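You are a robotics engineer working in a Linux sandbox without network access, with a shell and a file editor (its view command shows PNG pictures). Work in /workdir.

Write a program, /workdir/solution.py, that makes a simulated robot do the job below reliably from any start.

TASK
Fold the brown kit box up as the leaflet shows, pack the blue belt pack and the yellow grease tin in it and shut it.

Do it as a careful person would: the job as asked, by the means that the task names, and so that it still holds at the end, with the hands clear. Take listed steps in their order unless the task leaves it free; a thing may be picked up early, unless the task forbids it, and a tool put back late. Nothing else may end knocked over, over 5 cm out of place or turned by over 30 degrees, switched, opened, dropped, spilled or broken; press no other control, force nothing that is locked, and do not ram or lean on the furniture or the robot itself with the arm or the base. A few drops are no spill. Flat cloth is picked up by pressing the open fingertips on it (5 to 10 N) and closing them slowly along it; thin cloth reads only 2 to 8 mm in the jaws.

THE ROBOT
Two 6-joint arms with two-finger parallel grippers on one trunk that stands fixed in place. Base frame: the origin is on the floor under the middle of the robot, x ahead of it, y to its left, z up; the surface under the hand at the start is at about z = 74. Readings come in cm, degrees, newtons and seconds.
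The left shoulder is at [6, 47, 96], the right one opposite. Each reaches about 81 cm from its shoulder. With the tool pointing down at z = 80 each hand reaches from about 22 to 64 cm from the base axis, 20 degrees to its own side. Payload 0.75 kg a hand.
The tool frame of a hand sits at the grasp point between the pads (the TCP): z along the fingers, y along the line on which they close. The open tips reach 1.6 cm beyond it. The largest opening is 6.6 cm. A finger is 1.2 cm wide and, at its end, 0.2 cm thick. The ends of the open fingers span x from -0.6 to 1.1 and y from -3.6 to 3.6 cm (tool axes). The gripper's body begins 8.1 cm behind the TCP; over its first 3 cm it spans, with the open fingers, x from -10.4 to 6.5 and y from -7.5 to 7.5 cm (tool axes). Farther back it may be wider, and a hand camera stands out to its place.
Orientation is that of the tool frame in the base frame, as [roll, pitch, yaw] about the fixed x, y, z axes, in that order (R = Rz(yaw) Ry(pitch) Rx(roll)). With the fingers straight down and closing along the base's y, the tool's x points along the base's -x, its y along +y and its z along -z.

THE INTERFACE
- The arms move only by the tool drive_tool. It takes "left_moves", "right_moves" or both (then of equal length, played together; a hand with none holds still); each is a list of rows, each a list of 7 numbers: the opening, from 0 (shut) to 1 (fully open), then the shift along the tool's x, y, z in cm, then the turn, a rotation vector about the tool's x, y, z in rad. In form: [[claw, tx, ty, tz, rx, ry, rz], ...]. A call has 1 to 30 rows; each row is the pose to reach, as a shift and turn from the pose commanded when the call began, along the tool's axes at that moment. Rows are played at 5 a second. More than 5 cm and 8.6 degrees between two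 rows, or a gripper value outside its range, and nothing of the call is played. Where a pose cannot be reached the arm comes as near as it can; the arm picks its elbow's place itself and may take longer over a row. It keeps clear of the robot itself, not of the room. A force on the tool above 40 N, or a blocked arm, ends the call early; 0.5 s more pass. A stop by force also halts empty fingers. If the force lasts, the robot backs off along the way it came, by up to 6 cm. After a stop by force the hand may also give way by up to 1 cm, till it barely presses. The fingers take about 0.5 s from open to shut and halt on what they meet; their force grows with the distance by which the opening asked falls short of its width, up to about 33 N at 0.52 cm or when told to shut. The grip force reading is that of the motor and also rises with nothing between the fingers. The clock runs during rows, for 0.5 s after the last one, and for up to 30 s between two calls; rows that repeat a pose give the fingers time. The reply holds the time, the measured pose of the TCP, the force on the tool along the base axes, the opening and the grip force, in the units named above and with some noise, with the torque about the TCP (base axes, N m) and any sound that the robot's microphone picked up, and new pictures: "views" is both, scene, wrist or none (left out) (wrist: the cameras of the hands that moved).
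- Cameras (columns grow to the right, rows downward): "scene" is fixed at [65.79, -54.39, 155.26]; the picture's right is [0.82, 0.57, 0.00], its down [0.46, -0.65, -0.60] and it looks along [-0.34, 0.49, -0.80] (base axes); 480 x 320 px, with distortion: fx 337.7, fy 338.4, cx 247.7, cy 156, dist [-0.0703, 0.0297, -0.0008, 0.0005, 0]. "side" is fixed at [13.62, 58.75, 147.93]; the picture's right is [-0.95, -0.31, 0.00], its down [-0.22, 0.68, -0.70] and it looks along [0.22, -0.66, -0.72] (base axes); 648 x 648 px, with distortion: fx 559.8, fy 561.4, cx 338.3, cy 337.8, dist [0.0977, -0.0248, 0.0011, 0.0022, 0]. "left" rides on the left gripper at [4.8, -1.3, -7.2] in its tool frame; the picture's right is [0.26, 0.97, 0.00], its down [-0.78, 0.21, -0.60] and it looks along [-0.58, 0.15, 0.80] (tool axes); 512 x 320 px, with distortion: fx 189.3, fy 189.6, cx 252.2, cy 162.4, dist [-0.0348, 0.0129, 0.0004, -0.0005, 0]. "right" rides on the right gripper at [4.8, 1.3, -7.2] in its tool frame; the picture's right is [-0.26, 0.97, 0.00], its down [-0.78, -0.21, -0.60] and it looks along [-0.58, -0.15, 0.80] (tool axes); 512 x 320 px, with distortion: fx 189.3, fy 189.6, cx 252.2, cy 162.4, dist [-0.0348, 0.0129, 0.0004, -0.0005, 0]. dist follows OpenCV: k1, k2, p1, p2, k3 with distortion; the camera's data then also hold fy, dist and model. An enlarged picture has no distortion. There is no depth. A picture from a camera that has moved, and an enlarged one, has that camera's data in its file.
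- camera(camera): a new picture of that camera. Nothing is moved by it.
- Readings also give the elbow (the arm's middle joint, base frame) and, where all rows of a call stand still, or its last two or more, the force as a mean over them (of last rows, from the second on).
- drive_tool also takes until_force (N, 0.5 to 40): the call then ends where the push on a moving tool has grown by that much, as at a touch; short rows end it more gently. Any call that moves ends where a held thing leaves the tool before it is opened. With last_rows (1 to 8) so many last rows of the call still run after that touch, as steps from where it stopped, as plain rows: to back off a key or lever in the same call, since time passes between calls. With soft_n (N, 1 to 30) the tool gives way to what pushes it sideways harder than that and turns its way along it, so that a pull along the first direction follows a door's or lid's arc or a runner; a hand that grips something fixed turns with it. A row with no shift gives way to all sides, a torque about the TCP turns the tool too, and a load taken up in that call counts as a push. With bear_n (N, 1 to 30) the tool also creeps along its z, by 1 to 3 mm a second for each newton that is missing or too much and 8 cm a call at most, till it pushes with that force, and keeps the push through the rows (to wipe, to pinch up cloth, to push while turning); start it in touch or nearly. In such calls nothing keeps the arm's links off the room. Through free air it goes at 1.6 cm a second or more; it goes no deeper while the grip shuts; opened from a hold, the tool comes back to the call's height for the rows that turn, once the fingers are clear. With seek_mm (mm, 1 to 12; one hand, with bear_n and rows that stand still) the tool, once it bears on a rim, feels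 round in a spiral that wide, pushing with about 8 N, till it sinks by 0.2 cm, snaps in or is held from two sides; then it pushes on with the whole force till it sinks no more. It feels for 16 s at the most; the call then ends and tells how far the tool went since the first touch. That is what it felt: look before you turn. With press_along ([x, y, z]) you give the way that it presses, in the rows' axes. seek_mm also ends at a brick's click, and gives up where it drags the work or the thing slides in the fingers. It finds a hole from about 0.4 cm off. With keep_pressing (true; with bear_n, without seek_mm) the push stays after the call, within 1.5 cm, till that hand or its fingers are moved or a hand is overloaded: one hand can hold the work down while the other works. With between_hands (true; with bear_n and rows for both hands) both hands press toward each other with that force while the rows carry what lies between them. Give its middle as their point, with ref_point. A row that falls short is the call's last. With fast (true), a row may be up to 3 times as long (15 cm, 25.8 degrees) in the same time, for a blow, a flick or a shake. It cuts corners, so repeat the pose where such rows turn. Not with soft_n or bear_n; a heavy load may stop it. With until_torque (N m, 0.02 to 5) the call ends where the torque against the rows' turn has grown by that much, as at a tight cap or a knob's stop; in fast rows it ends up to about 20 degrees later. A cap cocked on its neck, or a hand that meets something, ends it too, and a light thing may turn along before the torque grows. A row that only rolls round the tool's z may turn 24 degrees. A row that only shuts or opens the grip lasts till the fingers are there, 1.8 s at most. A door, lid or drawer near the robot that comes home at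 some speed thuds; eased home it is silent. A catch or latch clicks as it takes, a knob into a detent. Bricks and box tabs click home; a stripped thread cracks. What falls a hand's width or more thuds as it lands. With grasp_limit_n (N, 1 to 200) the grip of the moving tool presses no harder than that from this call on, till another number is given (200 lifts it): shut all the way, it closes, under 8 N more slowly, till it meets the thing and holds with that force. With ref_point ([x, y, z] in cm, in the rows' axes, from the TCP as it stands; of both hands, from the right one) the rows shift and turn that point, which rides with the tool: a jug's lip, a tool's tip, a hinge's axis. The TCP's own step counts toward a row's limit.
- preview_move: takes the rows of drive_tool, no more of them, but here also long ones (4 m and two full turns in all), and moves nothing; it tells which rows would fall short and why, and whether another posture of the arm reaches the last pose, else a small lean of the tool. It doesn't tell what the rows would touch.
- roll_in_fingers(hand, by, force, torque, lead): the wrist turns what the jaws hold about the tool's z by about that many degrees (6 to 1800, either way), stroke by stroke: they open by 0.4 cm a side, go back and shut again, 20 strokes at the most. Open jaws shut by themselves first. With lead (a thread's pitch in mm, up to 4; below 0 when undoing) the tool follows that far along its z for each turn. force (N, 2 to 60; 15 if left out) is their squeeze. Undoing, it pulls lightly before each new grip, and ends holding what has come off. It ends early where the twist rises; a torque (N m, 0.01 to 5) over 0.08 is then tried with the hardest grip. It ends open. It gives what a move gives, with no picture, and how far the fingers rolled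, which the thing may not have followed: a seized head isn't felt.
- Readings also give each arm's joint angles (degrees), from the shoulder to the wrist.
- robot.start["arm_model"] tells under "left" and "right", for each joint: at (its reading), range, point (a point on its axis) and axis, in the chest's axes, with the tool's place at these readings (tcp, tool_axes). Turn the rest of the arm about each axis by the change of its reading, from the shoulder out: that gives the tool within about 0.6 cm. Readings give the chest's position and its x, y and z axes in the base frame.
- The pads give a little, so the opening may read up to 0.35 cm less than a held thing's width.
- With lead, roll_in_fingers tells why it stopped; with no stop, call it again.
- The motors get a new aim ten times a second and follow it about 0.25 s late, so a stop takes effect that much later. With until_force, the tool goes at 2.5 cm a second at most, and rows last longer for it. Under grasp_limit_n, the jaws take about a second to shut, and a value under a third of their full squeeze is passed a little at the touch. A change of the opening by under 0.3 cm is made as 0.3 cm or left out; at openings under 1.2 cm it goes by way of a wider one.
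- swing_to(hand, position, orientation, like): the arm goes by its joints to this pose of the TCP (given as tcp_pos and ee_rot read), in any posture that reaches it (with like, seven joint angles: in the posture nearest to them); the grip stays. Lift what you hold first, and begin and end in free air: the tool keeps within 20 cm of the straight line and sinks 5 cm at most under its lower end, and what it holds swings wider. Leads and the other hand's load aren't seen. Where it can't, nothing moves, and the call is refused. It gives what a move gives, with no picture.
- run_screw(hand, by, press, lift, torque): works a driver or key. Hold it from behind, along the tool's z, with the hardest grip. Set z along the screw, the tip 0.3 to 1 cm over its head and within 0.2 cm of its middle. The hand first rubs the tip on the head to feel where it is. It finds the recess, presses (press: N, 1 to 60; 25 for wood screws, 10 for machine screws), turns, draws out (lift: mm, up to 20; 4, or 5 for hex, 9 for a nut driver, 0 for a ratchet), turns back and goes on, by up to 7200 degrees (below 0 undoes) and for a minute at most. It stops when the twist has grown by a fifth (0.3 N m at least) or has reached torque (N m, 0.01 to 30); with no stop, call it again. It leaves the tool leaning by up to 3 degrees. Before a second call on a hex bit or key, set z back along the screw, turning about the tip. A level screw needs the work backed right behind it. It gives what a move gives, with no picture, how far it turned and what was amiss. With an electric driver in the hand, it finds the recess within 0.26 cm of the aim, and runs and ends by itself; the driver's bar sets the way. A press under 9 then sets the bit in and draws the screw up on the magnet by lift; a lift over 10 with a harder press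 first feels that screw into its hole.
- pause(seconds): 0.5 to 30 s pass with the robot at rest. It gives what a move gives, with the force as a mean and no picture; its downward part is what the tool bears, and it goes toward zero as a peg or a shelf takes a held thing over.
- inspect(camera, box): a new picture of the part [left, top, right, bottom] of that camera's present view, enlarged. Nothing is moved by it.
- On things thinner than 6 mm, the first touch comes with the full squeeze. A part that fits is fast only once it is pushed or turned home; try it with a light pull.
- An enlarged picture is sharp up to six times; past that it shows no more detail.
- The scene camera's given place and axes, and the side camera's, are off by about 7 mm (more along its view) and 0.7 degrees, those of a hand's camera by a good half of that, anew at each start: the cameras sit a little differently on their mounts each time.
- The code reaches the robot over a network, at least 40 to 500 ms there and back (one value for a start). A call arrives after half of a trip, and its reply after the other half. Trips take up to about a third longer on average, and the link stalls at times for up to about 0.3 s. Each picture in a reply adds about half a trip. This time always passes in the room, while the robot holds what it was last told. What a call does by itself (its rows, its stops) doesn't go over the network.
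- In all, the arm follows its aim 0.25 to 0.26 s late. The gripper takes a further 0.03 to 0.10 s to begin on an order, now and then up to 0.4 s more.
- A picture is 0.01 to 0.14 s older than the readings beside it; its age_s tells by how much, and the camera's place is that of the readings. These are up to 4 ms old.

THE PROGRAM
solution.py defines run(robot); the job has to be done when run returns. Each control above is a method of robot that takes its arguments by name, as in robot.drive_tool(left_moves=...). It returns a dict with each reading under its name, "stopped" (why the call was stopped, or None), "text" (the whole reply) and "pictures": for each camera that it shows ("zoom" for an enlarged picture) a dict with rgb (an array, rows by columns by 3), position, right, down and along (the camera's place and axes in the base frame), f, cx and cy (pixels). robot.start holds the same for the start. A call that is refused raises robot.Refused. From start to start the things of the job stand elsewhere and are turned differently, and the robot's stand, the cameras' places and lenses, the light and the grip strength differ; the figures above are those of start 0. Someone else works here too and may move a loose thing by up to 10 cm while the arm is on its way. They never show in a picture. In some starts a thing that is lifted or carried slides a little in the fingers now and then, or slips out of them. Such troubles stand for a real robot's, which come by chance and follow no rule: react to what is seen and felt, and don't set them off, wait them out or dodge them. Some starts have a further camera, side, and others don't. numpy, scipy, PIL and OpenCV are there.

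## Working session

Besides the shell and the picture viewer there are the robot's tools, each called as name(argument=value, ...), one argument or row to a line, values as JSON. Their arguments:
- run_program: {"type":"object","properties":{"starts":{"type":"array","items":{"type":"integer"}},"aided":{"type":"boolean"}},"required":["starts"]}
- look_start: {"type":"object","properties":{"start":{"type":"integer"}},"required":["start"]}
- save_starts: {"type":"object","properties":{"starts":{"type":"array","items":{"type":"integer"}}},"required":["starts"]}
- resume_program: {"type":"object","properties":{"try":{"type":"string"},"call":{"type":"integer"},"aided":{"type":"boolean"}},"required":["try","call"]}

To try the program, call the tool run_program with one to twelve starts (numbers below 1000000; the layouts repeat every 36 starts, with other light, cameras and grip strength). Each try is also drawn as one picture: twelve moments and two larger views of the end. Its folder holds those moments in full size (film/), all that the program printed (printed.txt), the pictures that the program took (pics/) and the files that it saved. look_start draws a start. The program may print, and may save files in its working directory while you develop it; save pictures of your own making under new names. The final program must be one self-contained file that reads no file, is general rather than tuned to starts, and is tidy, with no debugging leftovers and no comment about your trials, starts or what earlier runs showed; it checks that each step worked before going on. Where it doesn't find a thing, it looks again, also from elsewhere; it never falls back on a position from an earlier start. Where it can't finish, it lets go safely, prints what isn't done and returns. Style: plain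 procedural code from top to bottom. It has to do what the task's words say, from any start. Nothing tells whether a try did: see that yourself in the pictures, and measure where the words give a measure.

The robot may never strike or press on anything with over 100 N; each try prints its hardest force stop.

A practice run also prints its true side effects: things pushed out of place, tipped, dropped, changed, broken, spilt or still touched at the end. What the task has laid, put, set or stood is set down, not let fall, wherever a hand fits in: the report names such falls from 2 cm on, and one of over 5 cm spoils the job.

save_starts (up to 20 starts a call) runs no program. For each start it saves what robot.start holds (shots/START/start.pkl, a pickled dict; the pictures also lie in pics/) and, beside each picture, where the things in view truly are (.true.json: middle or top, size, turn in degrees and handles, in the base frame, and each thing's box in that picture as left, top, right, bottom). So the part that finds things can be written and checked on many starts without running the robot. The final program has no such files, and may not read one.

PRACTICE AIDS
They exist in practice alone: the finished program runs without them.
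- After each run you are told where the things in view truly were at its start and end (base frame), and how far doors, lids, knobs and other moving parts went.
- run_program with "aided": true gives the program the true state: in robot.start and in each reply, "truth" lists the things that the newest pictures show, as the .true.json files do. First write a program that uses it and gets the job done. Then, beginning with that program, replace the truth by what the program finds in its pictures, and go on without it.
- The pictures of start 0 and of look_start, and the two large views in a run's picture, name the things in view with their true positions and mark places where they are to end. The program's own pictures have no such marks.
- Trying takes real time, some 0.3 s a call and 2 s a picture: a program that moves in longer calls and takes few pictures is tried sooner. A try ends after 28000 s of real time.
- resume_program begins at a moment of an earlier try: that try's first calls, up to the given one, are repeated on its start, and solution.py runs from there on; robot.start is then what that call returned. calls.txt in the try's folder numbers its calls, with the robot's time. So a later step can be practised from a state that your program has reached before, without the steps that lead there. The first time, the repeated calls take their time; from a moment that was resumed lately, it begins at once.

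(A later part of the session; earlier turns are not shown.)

run_program(
  starts=[36032,36004,36006,36010,36012,36014,36015,36016],
)

```text
start 36032: the program ran to its end; ended at 1056 s after 412 calls; force stops 0; side effects: none; picture: runs/125_start36032/film.png
truly, at the start (base frame, cm): brown kit box middle [34.8, 1.3, 74.1], turned 15.0 degrees; blue belt pack middle [35.4, -36.8, 75.0], turned 112.0 degrees; brown kit box inside top [34.8, 1.4, 74.3], turned 15.0 degrees; yellow grease tin middle [40.2, -22.3, 75.0], turned 121.0 degrees; brown kit box front wall middle [37.5, -8.7, 74.1], turned to -0.0 degrees (shut 90.0, open 0.0); brown kit box back wall middle [32.2, 11.2, 74.1], turned to -0.0 degrees (shut 90.0, open 0.0); brown kit box left side middle [23.4, -1.8, 74.1], turned to 0.0 degrees (shut 90.0, open 0.0); brown kit box right side middle [46.3, 4.3, 74.1], turned to 0.0 degrees (shut 90.0, open 0.0); brown kit box wall top middle [38.2, -11.6, 74.1], turned to -0.0 degrees (shut 90.0, open 0.0); brown kit box left front ear middle [26.1, -11.7, 74.1], turned to -0.0 degrees (shut 90.0, open 0.0); brown kit box right front ear middle [48.9, -5.6, 74.1], turned to -0.0 degrees (shut 90.0, open 0.0); brown kit box inner wall middle [39.0, -14.5, 74.1], turned to -0.0 degrees (shut 90.0, open 0.0); brown kit box left back ear middle [20.8, 8.2, 74.1], turned to 0.0 degrees (shut 90.0, open 0.0); brown kit box right back ear middle [43.6, 14.2, 74.1], turned to 0.0 degrees (shut 90.0, open 0.0); brown kit box lid middle [29.7, 20.7, 74.1], turned to 0.0 degrees (shut 90.0, open 0.0); brown kit box left lid wing middle [19.3, 18.3, 74.1], turned to 0.0 degrees (shut 90.0, open 0.0)
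truly, at the end (base frame, cm): brown kit box middle [37.0, 0.4, 74.1], turned -16.0 degrees; blue belt pack middle [33.6, 0.8, 75.3], turned -106.0 degrees; brown kit box inside top [37.0, 0.5, 74.3], turned -16.0 degrees; yellow grease tin middle [40.2, -0.7, 75.3], turned 60.0 degrees; brown kit box wall top middle [35.0, -6.7, 79.4], turned to 92.8 degrees (shut 90.0, open 0.0); brown kit box left back ear middle [33.0, 9.1, 76.8], turned to 89.5 degrees (shut 90.0, open 0.0); brown kit box front wall middle [34.9, -7.0, 76.8], turned to 89.5 degrees (shut 90.0, open 0.0); brown kit box right front ear middle [41.0, -8.4, 76.8], turned to 89.6 degrees (shut 90.0, open 0.0); brown kit box inner wall middle [35.1, -6.3, 76.8], turned to 86.5 degrees (shut 90.0, open 0.0); brown kit box back wall middle [39.1, 7.8, 76.8], turned to 87.7 degrees (shut 90.0, open 0.0); brown kit box lid flap middle [35.2, -5.9, 76.7], turned to 85.2 degrees (shut 90.0, open 0.0); brown kit box left front ear middle [29.0, -5.0, 76.8], turned to 89.6 degrees (shut 90.0, open 0.0); brown kit box left lid wing middle [28.7, 3.2, 77.1], turned to 88.1 degrees (shut 90.0, open 0.0); brown kit box left side middle [28.2, 2.8, 76.8], turned to 90.2 degrees (shut 90.0, open 0.0); brown kit box right back ear middle [45.0, 5.8, 76.8], turned to 89.5 degrees (shut 90.0, open 0.0); brown kit box lid middle [37.2, 1.0, 79.2], turned to 94.6 degrees (shut 90.0, open 0.0)
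truly, parts that move: brown kit box front wall turns from 90 (shut) to 0 (open) degrees: -0 at the start, -0.1 to 90.5 on the way, 89.5 at the end; brown kit box back wall turns from 90 (shut) to 0 (open) degrees: -0 at the start, -0.7 to 90.5 on the way, 87.7 at the end; brown kit box left side turns from 90 (shut) to 0 (open) degrees: 0 at the start, 0 to 161.5 on the way, 90.2 at the end; brown kit box right side turns from 90 (shut) to 0 (open) degrees: 0 at the start, 0 to 159.7 on the way, 89.6 at the end; brown kit box wall top turns from 90 (shut) to 0 (open) degrees: -0 at the start, -0 to 94.4 on the way, 92.8 at the end; brown kit box left front ear turns from 90 (shut) to 0 (open) degrees: -0 at the start, -78.9 to 172 on the way, 89.6 at the end; brown kit box right front ear turns from 90 (shut) to 0 (open) degrees: -0 at the start, -73.3 to 172 on the way, 89.6 at the end; brown kit box inner wall turns from 90 (shut) to 0 (open) degrees: -0 at the start, -0 to 130.3 on the way, 86.5 at the end
The box is folded, packed and shut.

start 36004: the program ran to its end; ended at 1107 s after 425 calls; force stops 0; side effects: none; picture: runs/125_start36004/film.png
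truly, at the start (base frame, cm): brown kit box middle [36.3, 4.1, 74.1], turned -33.0 degrees; blue belt pack middle [29.4, -39.8, 75.0], turned -84.0 degrees; brown kit box inside top [36.4, 4.2, 74.3], turned -33.0 degrees; yellow grease tin middle [50.6, -37.5, 75.0], turned -98.0 degrees; brown kit box left side middle [26.3, 10.5, 74.1], turned to -0.0 degrees (shut 90.0, open 0.0); brown kit box back wall middle [41.9, 12.8, 74.1], turned to -0.0 degrees (shut 90.0, open 0.0); brown kit box front wall middle [30.7, -4.6, 74.1], turned to -0.0 degrees (shut 90.0, open 0.0); brown kit box right side middle [46.2, -2.3, 74.1], turned to -0.0 degrees (shut 90.0, open 0.0); brown kit box wall top middle [29.1, -7.1, 74.1], turned to -0.0 degrees (shut 90.0, open 0.0); brown kit box left back ear middle [31.9, 19.1, 74.1], turned to 0.0 degrees (shut 90.0, open 0.0); brown kit box left front ear middle [20.8, 1.8, 74.1], turned to -0.0 degrees (shut 90.0, open 0.0); brown kit box inner wall middle [27.5, -9.6, 74.1], turned to -0.0 degrees (shut 90.0, open 0.0); brown kit box right back ear middle [51.8, 6.4, 74.1], turned to 0.0 degrees (shut 90.0, open 0.0); brown kit box right front ear middle [40.7, -10.9, 74.1], turned to -0.0 degrees (shut 90.0, open 0.0); brown kit box lid middle [47.1, 21.0, 74.1], turned to 0.0 degrees (shut 90.0, open 0.0); brown kit box left lid wing middle [38.3, 27.1, 74.1], turned to 0.0 degrees (shut 90.0, open 0.0)
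truly, at the end (base frame, cm): brown kit box middle [35.4, 0.1, 74.1], turned -27.0 degrees; blue belt pack middle [32.3, 1.5, 75.3], turned -117.0 degrees; brown kit box inside top [35.5, 0.3, 74.3], turned -27.0 degrees; yellow grease tin middle [38.7, -1.0, 75.3], turned -112.0 degrees; brown kit box left back ear middle [33.2, 9.5, 76.8], turned to 89.5 degrees (shut 90.0, open 0.0); brown kit box wall top middle [32.2, -6.5, 79.4], turned to 92.5 degrees (shut 90.0, open 0.0); brown kit box right front ear middle [37.7, -9.2, 76.8], turned to 89.6 degrees (shut 90.0, open 0.0); brown kit box front wall middle [32.0, -6.8, 76.8], turned to 89.5 degrees (shut 90.0, open 0.0); brown kit box inner wall middle [32.3, -6.1, 76.8], turned to 86.7 degrees (shut 90.0, open 0.0); brown kit box back wall middle [38.9, 7.1, 76.8], turned to 87.7 degrees (shut 90.0, open 0.0); brown kit box lid flap middle [32.5, -5.7, 76.9], turned to 86.1 degrees (shut 90.0, open 0.0); brown kit box left lid wing middle [27.9, 4.3, 77.2], turned to 92.7 degrees (shut 90.0, open 0.0); brown kit box left side middle [27.3, 4.2, 76.8], turned to 89.9 degrees (shut 90.0, open 0.0); brown kit box left front ear middle [26.6, -3.7, 76.8], turned to 89.6 degrees (shut 90.0, open 0.0); brown kit box lid middle [35.8, 0.7, 79.3], turned to 93.7 degrees (shut 90.0, open 0.0); brown kit box right side middle [43.7, -4.0, 76.8], turned to 89.6 degrees (shut 90.0, open 0.0)
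truly, parts that move: brown kit box left side turns from 90 (shut) to 0 (open) degrees: -0 at the start, -0 to 161.5 on the way, 89.9 at the end; brown kit box back wall turns from 90 (shut) to 0 (open) degrees: -0 at the start, -1.2 to 90.5 on the way, 87.7 at the end; brown kit box front wall turns from 90 (shut) to 0 (open) degrees: -0 at the start, -0.1 to 90.6 on the way, 89.5 at the end; brown kit box right side turns from 90 (shut) to 0 (open) degrees: -0 at the start, -0 to 160.2 on the way, 89.6 at the end; brown kit box wall top turns from 90 (shut) to 0 (open) degrees: -0 at the start, -0 to 94.3 on the way, 92.5 at the end; brown kit box left back ear turns from 90 (shut) to 0 (open) degrees: 0 at the start, -78.9 to 172 on the way, 89.5 at the end; brown kit box left front ear turns from 90 (shut) to 0 (open) degrees: -0 at the start, -78.9 to 172 on the way, 89.6 at the end; brown kit box inner wall turns from 90 (shut) to 0 (open) degrees: -0 at the start, -0 to 129.5 on the way, 86.7 at the end
The box is folded, packed and shut.

start 36006: the program ran to its end; ended at 1288 s after 471 calls; force stops 0; side effects: none; picture: runs/125_start36006/film.png
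truly, at the start (base frame, cm): brown kit box middle [39.1, 18.6, 74.1], turned 6.0 degrees; blue belt pack middle [31.9, -28.1, 75.0], turned 122.0 degrees; brown kit box inside top [39.1, 18.8, 74.3], turned 6.0 degrees; yellow grease tin middle [45.1, -15.0, 75.0], turned 48.0 degrees; brown kit box back wall middle [38.0, 28.9, 74.1], turned to -0.0 degrees (shut 90.0, open 0.0); brown kit box left side middle [27.4, 17.3, 74.1], turned to -0.0 degrees (shut 90.0, open 0.0); brown kit box left back ear middle [26.3, 27.5, 74.1], turned to 0.0 degrees (shut 90.0, open 0.0); brown kit box front wall middle [40.2, 8.3, 74.1], turned to -0.0 degrees (shut 90.0, open 0.0); brown kit box right side middle [50.9, 19.8, 74.1], turned to -0.0 degrees (shut 90.0, open 0.0); brown kit box right back ear middle [49.8, 30.0, 74.1], turned to 0.0 degrees (shut 90.0, open 0.0); brown kit box lid middle [37.0, 38.6, 74.1], turned to 0.0 degrees (shut 90.0, open 0.0); brown kit box left front ear middle [28.5, 7.1, 74.1], turned to -0.0 degrees (shut 90.0, open 0.0); brown kit box wall top middle [40.5, 5.3, 74.1], turned to -0.0 degrees (shut 90.0, open 0.0); brown kit box left lid wing middle [26.3, 37.8, 74.1], turned to 0.0 degrees (shut 90.0, open 0.0); brown kit box inner wall middle [40.8, 2.4, 74.1], turned to -0.0 degrees (shut 90.0, open 0.0); brown kit box right front ear middle [51.9, 9.6, 74.1], turned to -0.0 degrees (shut 90.0, open 0.0)
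truly, at the end (base frame, cm): brown kit box middle [34.0, -0.4, 74.1], turned -29.0 degrees; blue belt pack middle [37.4, -2.2, 75.3], turned 61.0 degrees; brown kit box inside top [34.1, -0.2, 74.3], turned -29.0 degrees; yellow grease tin middle [30.7, 1.6, 75.3], turned 126.0 degrees; brown kit box left back ear middle [32.2, 9.1, 76.8], turned to 89.5 degrees (shut 90.0, open 0.0); brown kit box right front ear middle [35.8, -9.8, 76.8], turned to 89.6 degrees (shut 90.0, open 0.0); brown kit box wall top middle [30.4, -6.8, 79.4], turned to 94.2 degrees (shut 90.0, open 0.0); brown kit box front wall middle [30.2, -7.1, 76.8], turned to 89.5 degrees (shut 90.0, open 0.0); brown kit box inner wall middle [30.6, -6.4, 76.8], turned to 85.0 degrees (shut 90.0, open 0.0); brown kit box lid flap middle [30.8, -6.0, 76.9], turned to 86.0 degrees (shut 90.0, open 0.0); brown kit box back wall middle [37.8, 6.4, 76.8], turned to 87.7 degrees (shut 90.0, open 0.0); brown kit box left lid wing middle [26.7, 4.3, 77.2], turned to 90.0 degrees (shut 90.0, open 0.0); brown kit box left side middle [26.1, 4.1, 76.8], turned to 90.3 degrees (shut 90.0, open 0.0); brown kit box left front ear middle [25.0, -3.7, 76.8], turned to 89.6 degrees (shut 90.0, open 0.0); brown kit box right side middle [42.0, -4.9, 76.8], turned to 90.7 degrees (shut 90.0, open 0.0); brown kit box right lid wing middle [41.8, -4.3, 77.2], turned to 90.2 degrees (shut 90.0, open 0.0)
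truly, parts that move: brown kit box back wall turns from 90 (shut) to 0 (open) degrees: -0 at the start, -1.2 to 90.6 on the way, 87.7 at the end; brown kit box left side turns from 90 (shut) to 0 (open) degrees: -0 at the start, -0 to 161.5 on the way, 90.3 at the end; brown kit box left back ear turns from 90 (shut) to 0 (open) degrees: 0 at the start, -78.8 to 172 on the way, 89.5 at the end; brown kit box front wall turns from 90 (shut) to 0 (open) degrees: -0 at the start, -0.1 to 90.6 on the way, 89.5 at the end; brown kit box right side turns from 90 (shut) to 0 (open) degrees: -0 at the start, -0 to 160.8 on the way, 90.7 at the end; brown kit box right back ear turns from 90 (shut) to 0 (open) degrees: 0 at the start, -77.3 to 172 on the way, 89.5 at the end; brown kit box lid turns from 90 (shut) to 0 (open) degrees: 0 at the start, -0.4 to 93.8 on the way, 93.8 at the end; brown kit box left front ear turns from 90 (shut) to 0 (open) degrees: -0 at the start, -78.9 to 172 on the way, 89.6 at the end
The box is folded, packed and shut.

start 36010: the program ran to its end; ended at 1658 s after 587 calls; force stops 1, the hardest at 40 N; side effects: none; picture: runs/125_start36010/film.png
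truly, at the start (base frame, cm): brown kit box middle [38.6, 17.4, 74.1], turned -6.0 degrees; blue belt pack middle [40.3, -25.4, 75.0], turned -156.0 degrees; brown kit box inside top [38.6, 17.5, 74.3], turned -6.0 degrees; yellow grease tin middle [37.3, -9.1, 75.0], turned 170.0 degrees; brown kit box inner wall middle [37.0, 1.2, 74.1], turned to -0.0 degrees (shut 90.0, open 0.0); brown kit box wall top middle [37.3, 4.1, 74.1], turned to -0.0 degrees (shut 90.0, open 0.0); brown kit box back wall middle [39.6, 27.6, 74.1], turned to -0.0 degrees (shut 90.0, open 0.0); brown kit box left side middle [26.8, 18.5, 74.1], turned to -0.0 degrees (shut 90.0, open 0.0); brown kit box left back ear middle [27.8, 28.7, 74.1], turned to 0.0 degrees (shut 90.0, open 0.0); brown kit box front wall middle [37.6, 7.1, 74.1], turned to -0.0 degrees (shut 90.0, open 0.0); brown kit box right side middle [50.4, 16.2, 74.1], turned to -0.0 degrees (shut 90.0, open 0.0); brown kit box right front ear middle [49.4, 6.0, 74.1], turned to -0.0 degrees (shut 90.0, open 0.0); brown kit box right back ear middle [51.3, 26.4, 74.1], turned to 0.0 degrees (shut 90.0, open 0.0); brown kit box left front ear middle [25.9, 8.3, 74.1], turned to -0.0 degrees (shut 90.0, open 0.0); brown kit box lid middle [40.5, 37.4, 74.1], turned to 0.0 degrees (shut 90.0, open 0.0); brown kit box left lid wing middle [29.9, 38.8, 74.1], turned to 0.0 degrees (shut 90.0, open 0.0)
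truly, at the end (base frame, cm): brown kit box middle [45.7, 6.0, 74.1], turned -3.0 degrees; blue belt pack middle [42.1, 6.9, 75.3], turned -94.0 degrees; brown kit box inside top [45.7, 6.2, 74.3], turned -3.0 degrees; yellow grease tin middle [49.1, 6.4, 75.3], turned 166.0 degrees; brown kit box left back ear middle [39.9, 13.7, 76.8], turned to 89.5 degrees (shut 90.0, open 0.0); brown kit box back wall middle [46.1, 13.8, 76.8], turned to 87.6 degrees (shut 90.0, open 0.0); brown kit box left lid wing middle [37.0, 6.9, 77.3], turned to 90.1 degrees (shut 90.0, open 0.0); brown kit box left side middle [36.5, 6.5, 76.8], turned to 89.8 degrees (shut 90.0, open 0.0); brown kit box lid middle [45.7, 6.7, 79.4], turned to 93.0 degrees (shut 90.0, open 0.0); brown kit box right back ear middle [52.3, 13.0, 76.8], turned to 89.5 degrees (shut 90.0, open 0.0); brown kit box left front ear middle [39.0, -1.0, 76.8], turned to 89.6 degrees (shut 90.0, open 0.0); brown kit box wall top middle [45.3, -1.3, 79.4], turned to 94.3 degrees (shut 90.0, open 0.0); brown kit box front wall middle [45.2, -1.7, 76.8], turned to 89.5 degrees (shut 90.0, open 0.0); brown kit box inner wall middle [45.3, -0.9, 76.8], turned to 84.9 degrees (shut 90.0, open 0.0); brown kit box lid flap middle [45.3, -0.5, 77.1], turned to 86.7 degrees (shut 90.0, open 0.0)
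truly, parts that move: brown kit box inner wall turns from 90 (shut) to 0 (open) degrees: -0 at the start, -0 to 109.7 on the way, 84.9 at the end; brown kit box wall top turns from 90 (shut) to 0 (open) degrees: -0 at the start, -0.1 to 97.2 on the way, 94.3 at the end; brown kit box back wall turns from 90 (shut) to 0 (open) degrees: -0 at the start, -1.1 to 90.5 on the way, 87.6 at the end; brown kit box left side turns from 90 (shut) to 0 (open) degrees: -0 at the start, -0 to 160.6 on the way, 89.8 at the end; brown kit box left back ear turns from 90 (shut) to 0 (open) degrees: 0 at the start, -76.8 to 172 on the way, 89.5 at the end; brown kit box front wall turns from 90 (shut) to 0 (open) degrees: -0 at the start, -0.1 to 90.5 on the way, 89.5 at the end; brown kit box right side turns from 90 (shut) to 0 (open) degrees: -0 at the start, -0 to 161 on the way, 89.9 at the end; brown kit box right front ear turns from 90 (shut) to 0 (open) degrees: -0 at the start, -77.9 to 172 on the way, 89.6 at the end
Trying again, since a hand was stopped in row 30 (left hand): the force on the tool passed its limit at 40 N (the readings are from after the stop); the commanded pose is now the measured one
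The box is folded, packed and shut.

start 36012: the program ran to its end; ended at 1978 s after 756 calls; force stops 0; side effects: none; picture: runs/125_start36012/film.png
truly, at the start (base frame, cm): brown kit box middle [33.9, 6.6, 74.1], turned -30.0 degrees; blue belt pack middle [44.7, -22.5, 75.0], turned -167.0 degrees; brown kit box inside top [34.0, 6.8, 74.3], turned -30.0 degrees; yellow grease tin middle [23.1, -31.5, 75.0], turned 97.0 degrees; brown kit box left side middle [23.7, 12.5, 74.1], turned to -0.0 degrees (shut 90.0, open 0.0); brown kit box front wall middle [28.8, -2.3, 74.1], turned to -0.0 degrees (shut 90.0, open 0.0); brown kit box left front ear middle [18.6, 3.6, 74.1], turned to -0.0 degrees (shut 90.0, open 0.0); brown kit box wall top middle [27.3, -4.9, 74.1], turned to -0.0 degrees (shut 90.0, open 0.0); brown kit box back wall middle [39.1, 15.6, 74.1], turned to -0.0 degrees (shut 90.0, open 0.0); brown kit box left back ear middle [28.8, 21.4, 74.1], turned to 0.0 degrees (shut 90.0, open 0.0); brown kit box inner wall middle [25.8, -7.4, 74.1], turned to -0.0 degrees (shut 90.0, open 0.0); brown kit box right side middle [44.1, 0.8, 74.1], turned to 0.0 degrees (shut 90.0, open 0.0); brown kit box right front ear middle [39.0, -8.1, 74.1], turned to -0.0 degrees (shut 90.0, open 0.0); brown kit box right back ear middle [49.2, 9.7, 74.1], turned to 0.0 degrees (shut 90.0, open 0.0); brown kit box lid middle [43.9, 24.1, 74.1], turned to 0.0 degrees (shut 90.0, open 0.0); brown kit box left lid wing middle [34.8, 29.7, 74.1], turned to 0.0 degrees (shut 90.0, open 0.0)
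truly, at the end (base frame, cm): brown kit box middle [45.5, 11.9, 74.1], turned -107.0 degrees; blue belt pack middle [48.8, 14.7, 75.3], turned 164.0 degrees; brown kit box inside top [45.6, 11.8, 74.3], turned -107.0 degrees; yellow grease tin middle [49.8, 8.7, 75.3], turned -120.0 degrees; brown kit box left front ear middle [40.3, 20.0, 76.8], turned to 89.6 degrees (shut 90.0, open 0.0); brown kit box wall top middle [38.5, 14.0, 79.5], turned to 76.2 degrees (shut 90.0, open 0.0); brown kit box front wall middle [38.2, 14.1, 76.8], turned to 89.6 degrees (shut 90.0, open 0.0); brown kit box left side middle [48.2, 20.6, 76.8], turned to 90.5 degrees (shut 90.0, open 0.0); brown kit box inner wall middle [38.8, 13.9, 77.0], turned to 102.8 degrees (shut 90.0, open 0.0); brown kit box lid flap middle [51.0, 10.1, 92.4], turned to 67.2 degrees (shut 90.0, open 0.0); brown kit box left lid wing middle [55.2, 17.8, 84.9], turned to 92.9 degrees (shut 90.0, open 0.0); brown kit box right front ear middle [36.6, 8.1, 76.8], turned to 89.6 degrees (shut 90.0, open 0.0); brown kit box left back ear middle [54.4, 15.6, 76.8], turned to 87.5 degrees (shut 90.0, open 0.0); brown kit box lid middle [54.6, 9.0, 85.1], turned to 55.3 degrees (shut 90.0, open 0.0); brown kit box right side middle [42.8, 3.1, 76.8], turned to 89.6 degrees (shut 90.0, open 0.0); brown kit box right lid wing middle [50.1, 1.2, 84.9], turned to 88.1 degrees (shut 90.0, open 0.0)
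truly, parts that move: brown kit box left side turns from 90 (shut) to 0 (open) degrees: -0 at the start, -0 to 161.6 on the way, 90.5 at the end; brown kit box front wall turns from 90 (shut) to 0 (open) degrees: -0 at the start, -0.1 to 90.6 on the way, 89.6 at the end; brown kit box left front ear turns from 90 (shut) to 0 (open) degrees: -0 at the start, -78.9 to 172 on the way, 89.6 at the end; brown kit box wall top turns from 90 (shut) to 0 (open) degrees: -0 at the start, -0 to 90.8 on the way, 76.2 at the end; brown kit box back wall turns from 90 (shut) to 0 (open) degrees: -0 at the start, -1.3 to 90.5 on the way, 47.9 at the end; brown kit box left back ear turns from 90 (shut) to 0 (open) degrees: 0 at the start, -78.9 to 172 on the way, 87.5 at the end; brown kit box inner wall turns from 90 (shut) to 0 (open) degrees: -0 at the start, -0.1 to 130.9 on the way, 102.8 at the end; brown kit box right side turns from 90 (shut) to 0 (open) degrees: 0 at the start, 0 to 160.6 on the way, 89.6 at the end
Trying again, since the box can't be made out
Trying again, since there is no room to work on the lid
Trying again, since there is no room to work on the lid
Stopped, since the work on the lid keeps going wrong. Not done: shutting the lid.

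start 36014: the program ran to its end; ended at 1285 s after 487 calls; force stops 0; side effects: none; picture: runs/125_start36014/film.png
truly, at the start (base frame, cm): brown kit box middle [37.6, 9.8, 74.1], turned -19.0 degrees; blue belt pack middle [41.8, -18.4, 75.0], turned 74.0 degrees; brown kit box inside top [37.6, 9.9, 74.3], turned -19.0 degrees; yellow grease tin middle [26.6, -21.6, 75.0], turned 164.0 degrees; brown kit box front wall middle [34.1, 0.0, 74.1], turned to -0.0 degrees (shut 90.0, open 0.0); brown kit box left side middle [26.4, 13.7, 74.1], turned to 0.0 degrees (shut 90.0, open 0.0); brown kit box wall top middle [33.1, -2.8, 74.1], turned to -0.0 degrees (shut 90.0, open 0.0); brown kit box back wall middle [41.0, 19.5, 74.1], turned to -0.0 degrees (shut 90.0, open 0.0); brown kit box left front ear middle [23.0, 4.0, 74.1], turned to -0.0 degrees (shut 90.0, open 0.0); brown kit box right side middle [48.7, 5.8, 74.1], turned to 0.0 degrees (shut 90.0, open 0.0); brown kit box inner wall middle [32.2, -5.6, 74.1], turned to -0.0 degrees (shut 90.0, open 0.0); brown kit box left back ear middle [29.9, 23.4, 74.1], turned to 0.0 degrees (shut 90.0, open 0.0); brown kit box right front ear middle [45.3, -3.8, 74.1], turned to -0.0 degrees (shut 90.0, open 0.0); brown kit box right back ear middle [52.1, 15.5, 74.1], turned to 0.0 degrees (shut 90.0, open 0.0); brown kit box lid middle [44.3, 28.8, 74.1], turned to 0.0 degrees (shut 90.0, open 0.0); brown kit box left lid wing middle [34.3, 32.6, 74.1], turned to 0.0 degrees (shut 90.0, open 0.0)
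truly, at the end (base frame, cm): brown kit box middle [47.0, 7.7, 74.1], turned -3.0 degrees; blue belt pack middle [43.3, 8.0, 75.3], turned 88.0 degrees; brown kit box inside top [47.0, 7.9, 74.3], turned -3.0 degrees; yellow grease tin middle [50.2, 7.9, 75.3], turned 138.0 degrees; brown kit box left back ear middle [41.1, 15.4, 76.8], turned to 89.5 degrees (shut 90.0, open 0.0); brown kit box back wall middle [47.4, 15.5, 76.8], turned to 87.7 degrees (shut 90.0, open 0.0); brown kit box left lid wing middle [38.2, 8.6, 77.3], turned to 88.1 degrees (shut 90.0, open 0.0); brown kit box left side middle [37.8, 8.2, 76.8], turned to 89.8 degrees (shut 90.0, open 0.0); brown kit box lid middle [47.0, 8.4, 79.3], turned to 93.3 degrees (shut 90.0, open 0.0); brown kit box right back ear middle [53.6, 14.7, 76.8], turned to 89.5 degrees (shut 90.0, open 0.0); brown kit box left front ear middle [40.4, 0.7, 76.8], turned to 89.6 degrees (shut 90.0, open 0.0); brown kit box wall top middle [46.6, 0.4, 79.4], turned to 93.8 degrees (shut 90.0, open 0.0); brown kit box right lid wing middle [55.6, 7.7, 77.3], turned to 92.4 degrees (shut 90.0, open 0.0); brown kit box lid flap middle [46.6, 1.2, 77.0], turned to 86.5 degrees (shut 90.0, open 0.0); brown kit box right side middle [56.1, 7.2, 76.8], turned to 89.8 degrees (shut 90.0, open 0.0); brown kit box inner wall middle [46.6, 0.8, 76.8], turned to 85.5 degrees (shut 90.0, open 0.0)
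truly, parts that move: brown kit box front wall turns from 90 (shut) to 0 (open) degrees: -0 at the start, -0 to 90.9 on the way, 89.5 at the end; brown kit box left side turns from 90 (shut) to 0 (open) degrees: 0 at the start, 0 to 161.1 on the way, 89.8 at the end; brown kit box wall top turns from 90 (shut) to 0 (open) degrees: -0 at the start, -0.2 to 98.7 on the way, 93.8 at the end; brown kit box back wall turns from 90 (shut) to 0 (open) degrees: -0 at the start, -1.2 to 90.5 on the way, 87.7 at the end; brown kit box left front ear turns from 90 (shut) to 0 (open) degrees: -0 at the start, -78.4 to 172 on the way, 89.6 at the end; brown kit box right side turns from 90 (shut) to 0 (open) degrees: 0 at the start, 0 to 159.1 on the way, 89.8 at the end; brown kit box inner wall turns from 90 (shut) to 0 (open) degrees: -0 at the start, -0.3 to 104.7 on the way, 85.5 at the end; brown kit box left back ear turns from 90 (shut) to 0 (open) degrees: 0 at the start, -78.4 to 172 on the way, 89.5 at the end
The box is folded, packed and shut.

start 36015: the program ran to its end; ended at 1241 s after 450 calls; force stops 1, the hardest at 40 N; side effects: none; picture: runs/125_start36015/film.png
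truly, at the start (base frame, cm): brown kit box middle [43.2, 4.9, 74.1], turned -3.0 degrees; blue belt pack middle [52.7, -20.1, 75.0], turned -176.0 degrees; brown kit box inside top [43.2, 5.1, 74.3], turned -3.0 degrees; yellow grease tin middle [50.7, -30.9, 75.0], turned -117.0 degrees; brown kit box left side middle [31.4, 5.4, 74.1], turned to 0.0 degrees (shut 90.0, open 0.0); brown kit box left back ear middle [31.8, 15.7, 74.1], turned to 0.0 degrees (shut 90.0, open 0.0); brown kit box left front ear middle [30.9, -4.8, 74.1], turned to -0.0 degrees (shut 90.0, open 0.0); brown kit box back wall middle [43.6, 15.2, 74.1], turned to -0.0 degrees (shut 90.0, open 0.0); brown kit box front wall middle [42.7, -5.4, 74.1], turned to -0.0 degrees (shut 90.0, open 0.0); brown kit box wall top middle [42.6, -8.4, 74.1], turned to -0.0 degrees (shut 90.0, open 0.0); brown kit box inner wall middle [42.5, -11.3, 74.1], turned to -0.0 degrees (shut 90.0, open 0.0); brown kit box left lid wing middle [33.4, 25.8, 74.1], turned to 0.0 degrees (shut 90.0, open 0.0); brown kit box right side middle [55.0, 4.4, 74.1], turned to 0.0 degrees (shut 90.0, open 0.0); brown kit box lid middle [44.1, 25.0, 74.1], turned to 0.0 degrees (shut 90.0, open 0.0); brown kit box right back ear middle [55.4, 14.6, 74.1], turned to 0.0 degrees (shut 90.0, open 0.0); brown kit box right front ear middle [54.5, -5.9, 74.1], turned to -0.0 degrees (shut 90.0, open 0.0)
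truly, at the end (base frame, cm): brown kit box middle [34.0, -1.3, 74.1], turned -29.0 degrees; blue belt pack middle [30.5, 0.5, 75.3], turned -118.0 degrees; brown kit box inside top [34.1, -1.1, 74.3], turned -29.0 degrees; yellow grease tin middle [36.8, -2.7, 75.3], turned -143.0 degrees; brown kit box right front ear middle [35.9, -10.7, 76.8], turned to 89.6 degrees (shut 90.0, open 0.0); brown kit box wall top middle [30.4, -7.7, 79.4], turned to 92.7 degrees (shut 90.0, open 0.0); brown kit box front wall middle [30.2, -8.0, 76.8], turned to 89.5 degrees (shut 90.0, open 0.0); brown kit box left back ear middle [32.1, 8.2, 76.8], turned to 89.5 degrees (shut 90.0, open 0.0); brown kit box inner wall middle [30.6, -7.4, 76.8], turned to 86.5 degrees (shut 90.0, open 0.0); brown kit box lid flap middle [30.8, -7.0, 76.6], turned to 86.1 degrees (shut 90.0, open 0.0); brown kit box left front ear middle [25.0, -4.6, 76.8], turned to 89.6 degrees (shut 90.0, open 0.0); brown kit box back wall middle [37.8, 5.5, 76.8], turned to 88.7 degrees (shut 90.0, open 0.0); brown kit box right side middle [42.0, -5.7, 76.8], turned to 89.6 degrees (shut 90.0, open 0.0); brown kit box right lid wing middle [41.8, -5.2, 77.1], turned to 88.3 degrees (shut 90.0, open 0.0); brown kit box left lid wing middle [26.6, 3.3, 77.1], turned to 90.5 degrees (shut 90.0, open 0.0); brown kit box left side middle [26.0, 3.2, 76.8], turned to 89.7 degrees (shut 90.0, open 0.0)
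truly, parts that move: brown kit box left side turns from 90 (shut) to 0 (open) degrees: 0 at the start, 0 to 160.8 on the way, 89.7 at the end; brown kit box left back ear turns from 90 (shut) to 0 (open) degrees: 0 at the start, -77.3 to 172 on the way, 89.5 at the end; brown kit box left front ear turns from 90 (shut) to 0 (open) degrees: -0 at the start, -77.3 to 172 on the way, 89.6 at the end; brown kit box back wall turns from 90 (shut) to 0 (open) degrees: -0 at the start, -1.2 to 90.5 on the way, 88.7 at the end; brown kit box front wall turns from 90 (shut) to 0 (open) degrees: -0 at the start, -0.2 to 90.5 on the way, 89.5 at the end; brown kit box wall top turns from 90 (shut) to 0 (open) degrees: -0 at the start, -0 to 94.1 on the way, 92.7 at the end; brown kit box inner wall turns from 90 (shut) to 0 (open) degrees: -0 at the start, -0 to 129.6 on the way, 86.5 at the end; brown kit box left lid wing turns from 90 (shut) to 0 (open) degrees: 0 at the start, 0 to 172 on the way, 90.5 at the end
Trying again, since a hand was stopped in row 2 (left hand): the force on the tool passed its limit at 40 N (the readings are from after the stop); the commanded pose is now the measured one
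The box is folded, packed and shut.

start 36016: the program ran to its end; ended at 1230 s after 443 calls; force stops 0; side effects: none; picture: runs/125_start36016/film.png
truly, at the start (base frame, cm): brown kit box middle [44.9, 4.2, 74.1], turned -4.0 degrees; blue belt pack middle [34.8, -30.3, 75.0], turned -5.0 degrees; brown kit box inside top [44.9, 4.3, 74.3], turned -4.0 degrees; yellow grease tin middle [51.9, -39.9, 75.0], turned -64.0 degrees; brown kit box left side middle [33.1, 5.0, 74.1], turned to 0.0 degrees (shut 90.0, open 0.0); brown kit box left front ear middle [32.4, -5.2, 74.1], turned to -0.0 degrees (shut 90.0, open 0.0); brown kit box left back ear middle [33.9, 15.3, 74.1], turned to 0.0 degrees (shut 90.0, open 0.0); brown kit box inner wall middle [43.7, -12.1, 74.1], turned to -0.0 degrees (shut 90.0, open 0.0); brown kit box wall top middle [43.9, -9.1, 74.1], turned to -0.0 degrees (shut 90.0, open 0.0); brown kit box front wall middle [44.1, -6.1, 74.1], turned to -0.0 degrees (shut 90.0, open 0.0); brown kit box back wall middle [45.7, 14.4, 74.1], turned to -0.0 degrees (shut 90.0, open 0.0); brown kit box left lid wing middle [35.8, 25.4, 74.1], turned to 0.0 degrees (shut 90.0, open 0.0); brown kit box right front ear middle [55.9, -7.0, 74.1], turned to -0.0 degrees (shut 90.0, open 0.0); brown kit box lid middle [46.4, 24.2, 74.1], turned to 0.0 degrees (shut 90.0, open 0.0); brown kit box right side middle [56.7, 3.3, 74.1], turned to 0.0 degrees (shut 90.0, open 0.0); brown kit box right back ear middle [57.5, 13.5, 74.1], turned to 0.0 degrees (shut 90.0, open 0.0)
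truly, at the end (base frame, cm): brown kit box middle [40.0, 1.6, 74.1], turned -15.0 degrees; blue belt pack middle [36.6, 3.0, 75.3], turned 75.0 degrees; brown kit box inside top [40.1, 1.7, 74.3], turned -15.0 degrees; yellow grease tin middle [43.3, 1.3, 75.3], turned -48.0 degrees; brown kit box left back ear middle [36.0, 10.3, 76.8], turned to 89.5 degrees (shut 90.0, open 0.0); brown kit box wall top middle [38.1, -5.5, 79.4], turned to 94.3 degrees (shut 90.0, open 0.0); brown kit box back wall middle [42.1, 9.1, 76.8], turned to 87.7 degrees (shut 90.0, open 0.0); brown kit box front wall middle [38.0, -5.8, 76.8], turned to 89.5 degrees (shut 90.0, open 0.0); brown kit box left lid wing middle [31.9, 4.3, 77.3], turned to 93.7 degrees (shut 90.0, open 0.0); brown kit box inner wall middle [38.2, -5.1, 76.8], turned to 84.9 degrees (shut 90.0, open 0.0); brown kit box left front ear middle [32.1, -3.9, 76.8], turned to 89.6 degrees (shut 90.0, open 0.0); brown kit box lid flap middle [38.3, -4.7, 76.9], turned to 86.2 degrees (shut 90.0, open 0.0); brown kit box left side middle [31.2, 4.0, 76.8], turned to 90.3 degrees (shut 90.0, open 0.0); brown kit box lid middle [40.2, 2.3, 79.3], turned to 93.6 degrees (shut 90.0, open 0.0); brown kit box right back ear middle [47.9, 7.0, 76.7], turned to 89.5 degrees (shut 90.0, open 0.0)
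truly, parts that move: brown kit box left side turns from 90 (shut) to 0 (open) degrees: 0 at the start, 0 to 161.6 on the way, 90.3 at the end; brown kit box left front ear turns from 90 (shut) to 0 (open) degrees: -0 at the start, -78.9 to 172 on the way, 89.6 at the end; brown kit box left back ear turns from 90 (shut) to 0 (open) degrees: 0 at the start, -78.9 to 172 on the way, 89.5 at the end; brown kit box inner wall turns from 90 (shut) to 0 (open) degrees: -0 at the start, -0 to 109.1 on the way, 84.9 at the end; brown kit box wall top turns from 90 (shut) to 0 (open) degrees: -0 at the start, -0.2 to 97.5 on the way, 94.3 at the end; brown kit box front wall turns from 90 (shut) to 0 (open) degrees: -0 at the start, -0.1 to 90.6 on the way, 89.5 at the end; brown kit box back wall turns from 90 (shut) to 0 (open) degrees: -0 at the start, -1 to 90.6 on the way, 87.7 at the end; brown kit box left lid wing turns from 90 (shut) to 0 (open) degrees: 0 at the start, 0 to 172 on the way, 93.7 at the end
The box is folded, packed and shut.
```

```bash
cd /workdir; ls runs/125_start36012 runs/125_start36012/film; ls runs/125_start36012/pics | wc -l; cat runs/125_start36012/printed.txt; ls runs/125_start36012/pics | tr '\n' ' '
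```

```text
runs/125_start36012:
calls.txt
film
film.png
pics
printed.txt
solution.py

runs/125_start36012/film:
00_0s.png
01_56s.png
02_113s.png
03_194s.png
04_306s.png
05_478s.png
06_665s.png
07_868s.png
08_1079s.png
09_1337s.png
10_1650s.png
11_1978s.png
314
Trying again, since the box can't be made out
Trying again, since there is no room to work on the lid
Trying again, since there is no room to work on the lid
Stopped, since the work on the lid keeps going wrong. Not done: shutting the lid.
000_left.json 000_left.png 000_right.json 000_right.png 000_scene.json 000_scene.png 000_side.json 000_side.png 007_right.json 007_right.png 009_right.json 009_right.png 012_right.json 012_right.png 014_right.json 014_right.png 016_right.json 016_right.png 020_left.json 020_left.png 023_left.json 023_left.png 025_left.json 025_left.png 027_left.json 027_left.png 030_left.json 030_left.png 035_left.json 035_left.png 037_left.json 037_left.png 041_left.json 041_left.png 044_left.json 044_left.png 046_left.json 046_left.png 049_left.json 049_left.png 053_right.json 053_right.png 056_right.json 056_right.png 060_right.json 060_right.png 063_right.json 063_right.png 065_right.json 065_right.png 068_right.json 068_right.png 078_right.json 078_right.png 105_right.json 105_right.png 116_right.json 116_right.png 122_left.json 122_left.png 144_left.json 144_left.png 156_left.json 156_left.png 164_right.json 164_right.png 175_right.json 175_right.png 187_right.json 187_right.png 198_left.json 198_left.png 204_left.json 204_left.png 215_left.json 215_left.png 223_right.json 223_right.png 238_right.json 238_right.png 248_left.json 248_left.png 253_right.json 253_right.png 288_left.json 288_left.png 295_left.json 295_left.png 308_left.json 308_left.png 317_right.json 317_right.png 323_left.json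 323_left.png 340_left.json 340_left.png 349_right.json 349_right.png 355_left.json 355_left.png 367_left.json 367_left.png 373_right.json 373_right.png 383_right.json 383_right.png 385_right.json 385_right.png 387_right.json 387_right.png 390_right.json 390_right.png 401_right.json 401_right.png 403_right.json 403_right.png 412_right.json 412_right.png 418_left.json 418_left.png 423_left.json 423_left.png 433_right.json 433_right.png 438_left.json 438_left.png 440_left.json 440_left.png 442_left.json 442_left.png 449_left.json 449_left.png 473_right.json 473_right.png 475_left.json 475_left.png 479_right.json 479_right.png 481_left.json 481_left.png 483_right.json 483_right.png 488_right.json 488_right.png 490_left.json 490_left.png 496_left.json 496_left.png 504_right.json 504_right.png 506_left.json 506_left.png 511_right.json 511_right.png 513_left.json 513_left.png 515_left.json 515_left.png 519_right.json 519_right.png 521_left.json 521_left.png 523_left.json 523_left.png 525_right.json 525_right.png 531_right.json 531_right.png 533_right.json 533_right.png 535_right.json 535_right.png 538_right.json 538_right.png 540_right.json 540_right.png 543_left.json 543_left.png 545_left.json 545_left.png 547_left.json 547_left.png 549_left.json 549_left.png 551_left.json 551_left.png 554_left.json 554_left.png 556_right.json 556_right.png 558_left.json 558_left.png 562_left.json 562_left.png 570_right.json 570_right.png 572_left.json 572_left.png 579_left.json 579_left.png 586_right.json 586_right.png 588_left.json 588_left.png 590_left.json 590_left.png 597_right.json 597_right.png 600_left.json 600_left.png 607_right.json 607_right.png 609_left.json 609_left.png 616_right.json 616_right.png 618_right.json 618_right.png 620_right.json 620_right.png 627_left.json 627_left.png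 635_right.json 635_right.png 637_left.json 637_left.png 643_left.json 643_left.png 660_right.json 660_right.png 662_left.json 662_left.png 664_left.json 664_left.png 666_left.json 666_left.png 674_right.json 674_right.png 676_left.json 676_left.png 680_right.json 680_right.png 688_right.json 688_right.png 690_right.json 690_right.png 693_right.json 693_right.png 695_left.json 695_left.png 697_right.json 697_right.png 701_right.json 701_right.png 703_left.json 703_left.png 705_right.json 705_right.png 707_left.json 707_left.png 713_right.json 713_right.png 715_right.json 715_right.png 717_right.json 717_right.png 719_right.json 719_right.png 721_right.json 721_right.png 724_left.json 724_left.png 726_left.json 726_left.png 728_left.json 728_left.png 730_left.json 730_left.png 732_left.json 732_left.png 736_right.json 736_right.png 745_right.json 745_right.png 753_left.json 753_left.png 755_left.json 755_left.png 762_left.json 762_left.png 764_left.json 764_left.png 767_left.json 767_left.png 775_left.json 775_left.png 782_left.json 782_left.png 788_left.json 788_left.png 794_left.json 794_left.png 796_left.json 796_left.png 801_left.json 801_left.png 803_left.json 803_left.png 807_left.json 807_left.png 814_left.json 814_left.png 819_right.json 819_right.png 
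```

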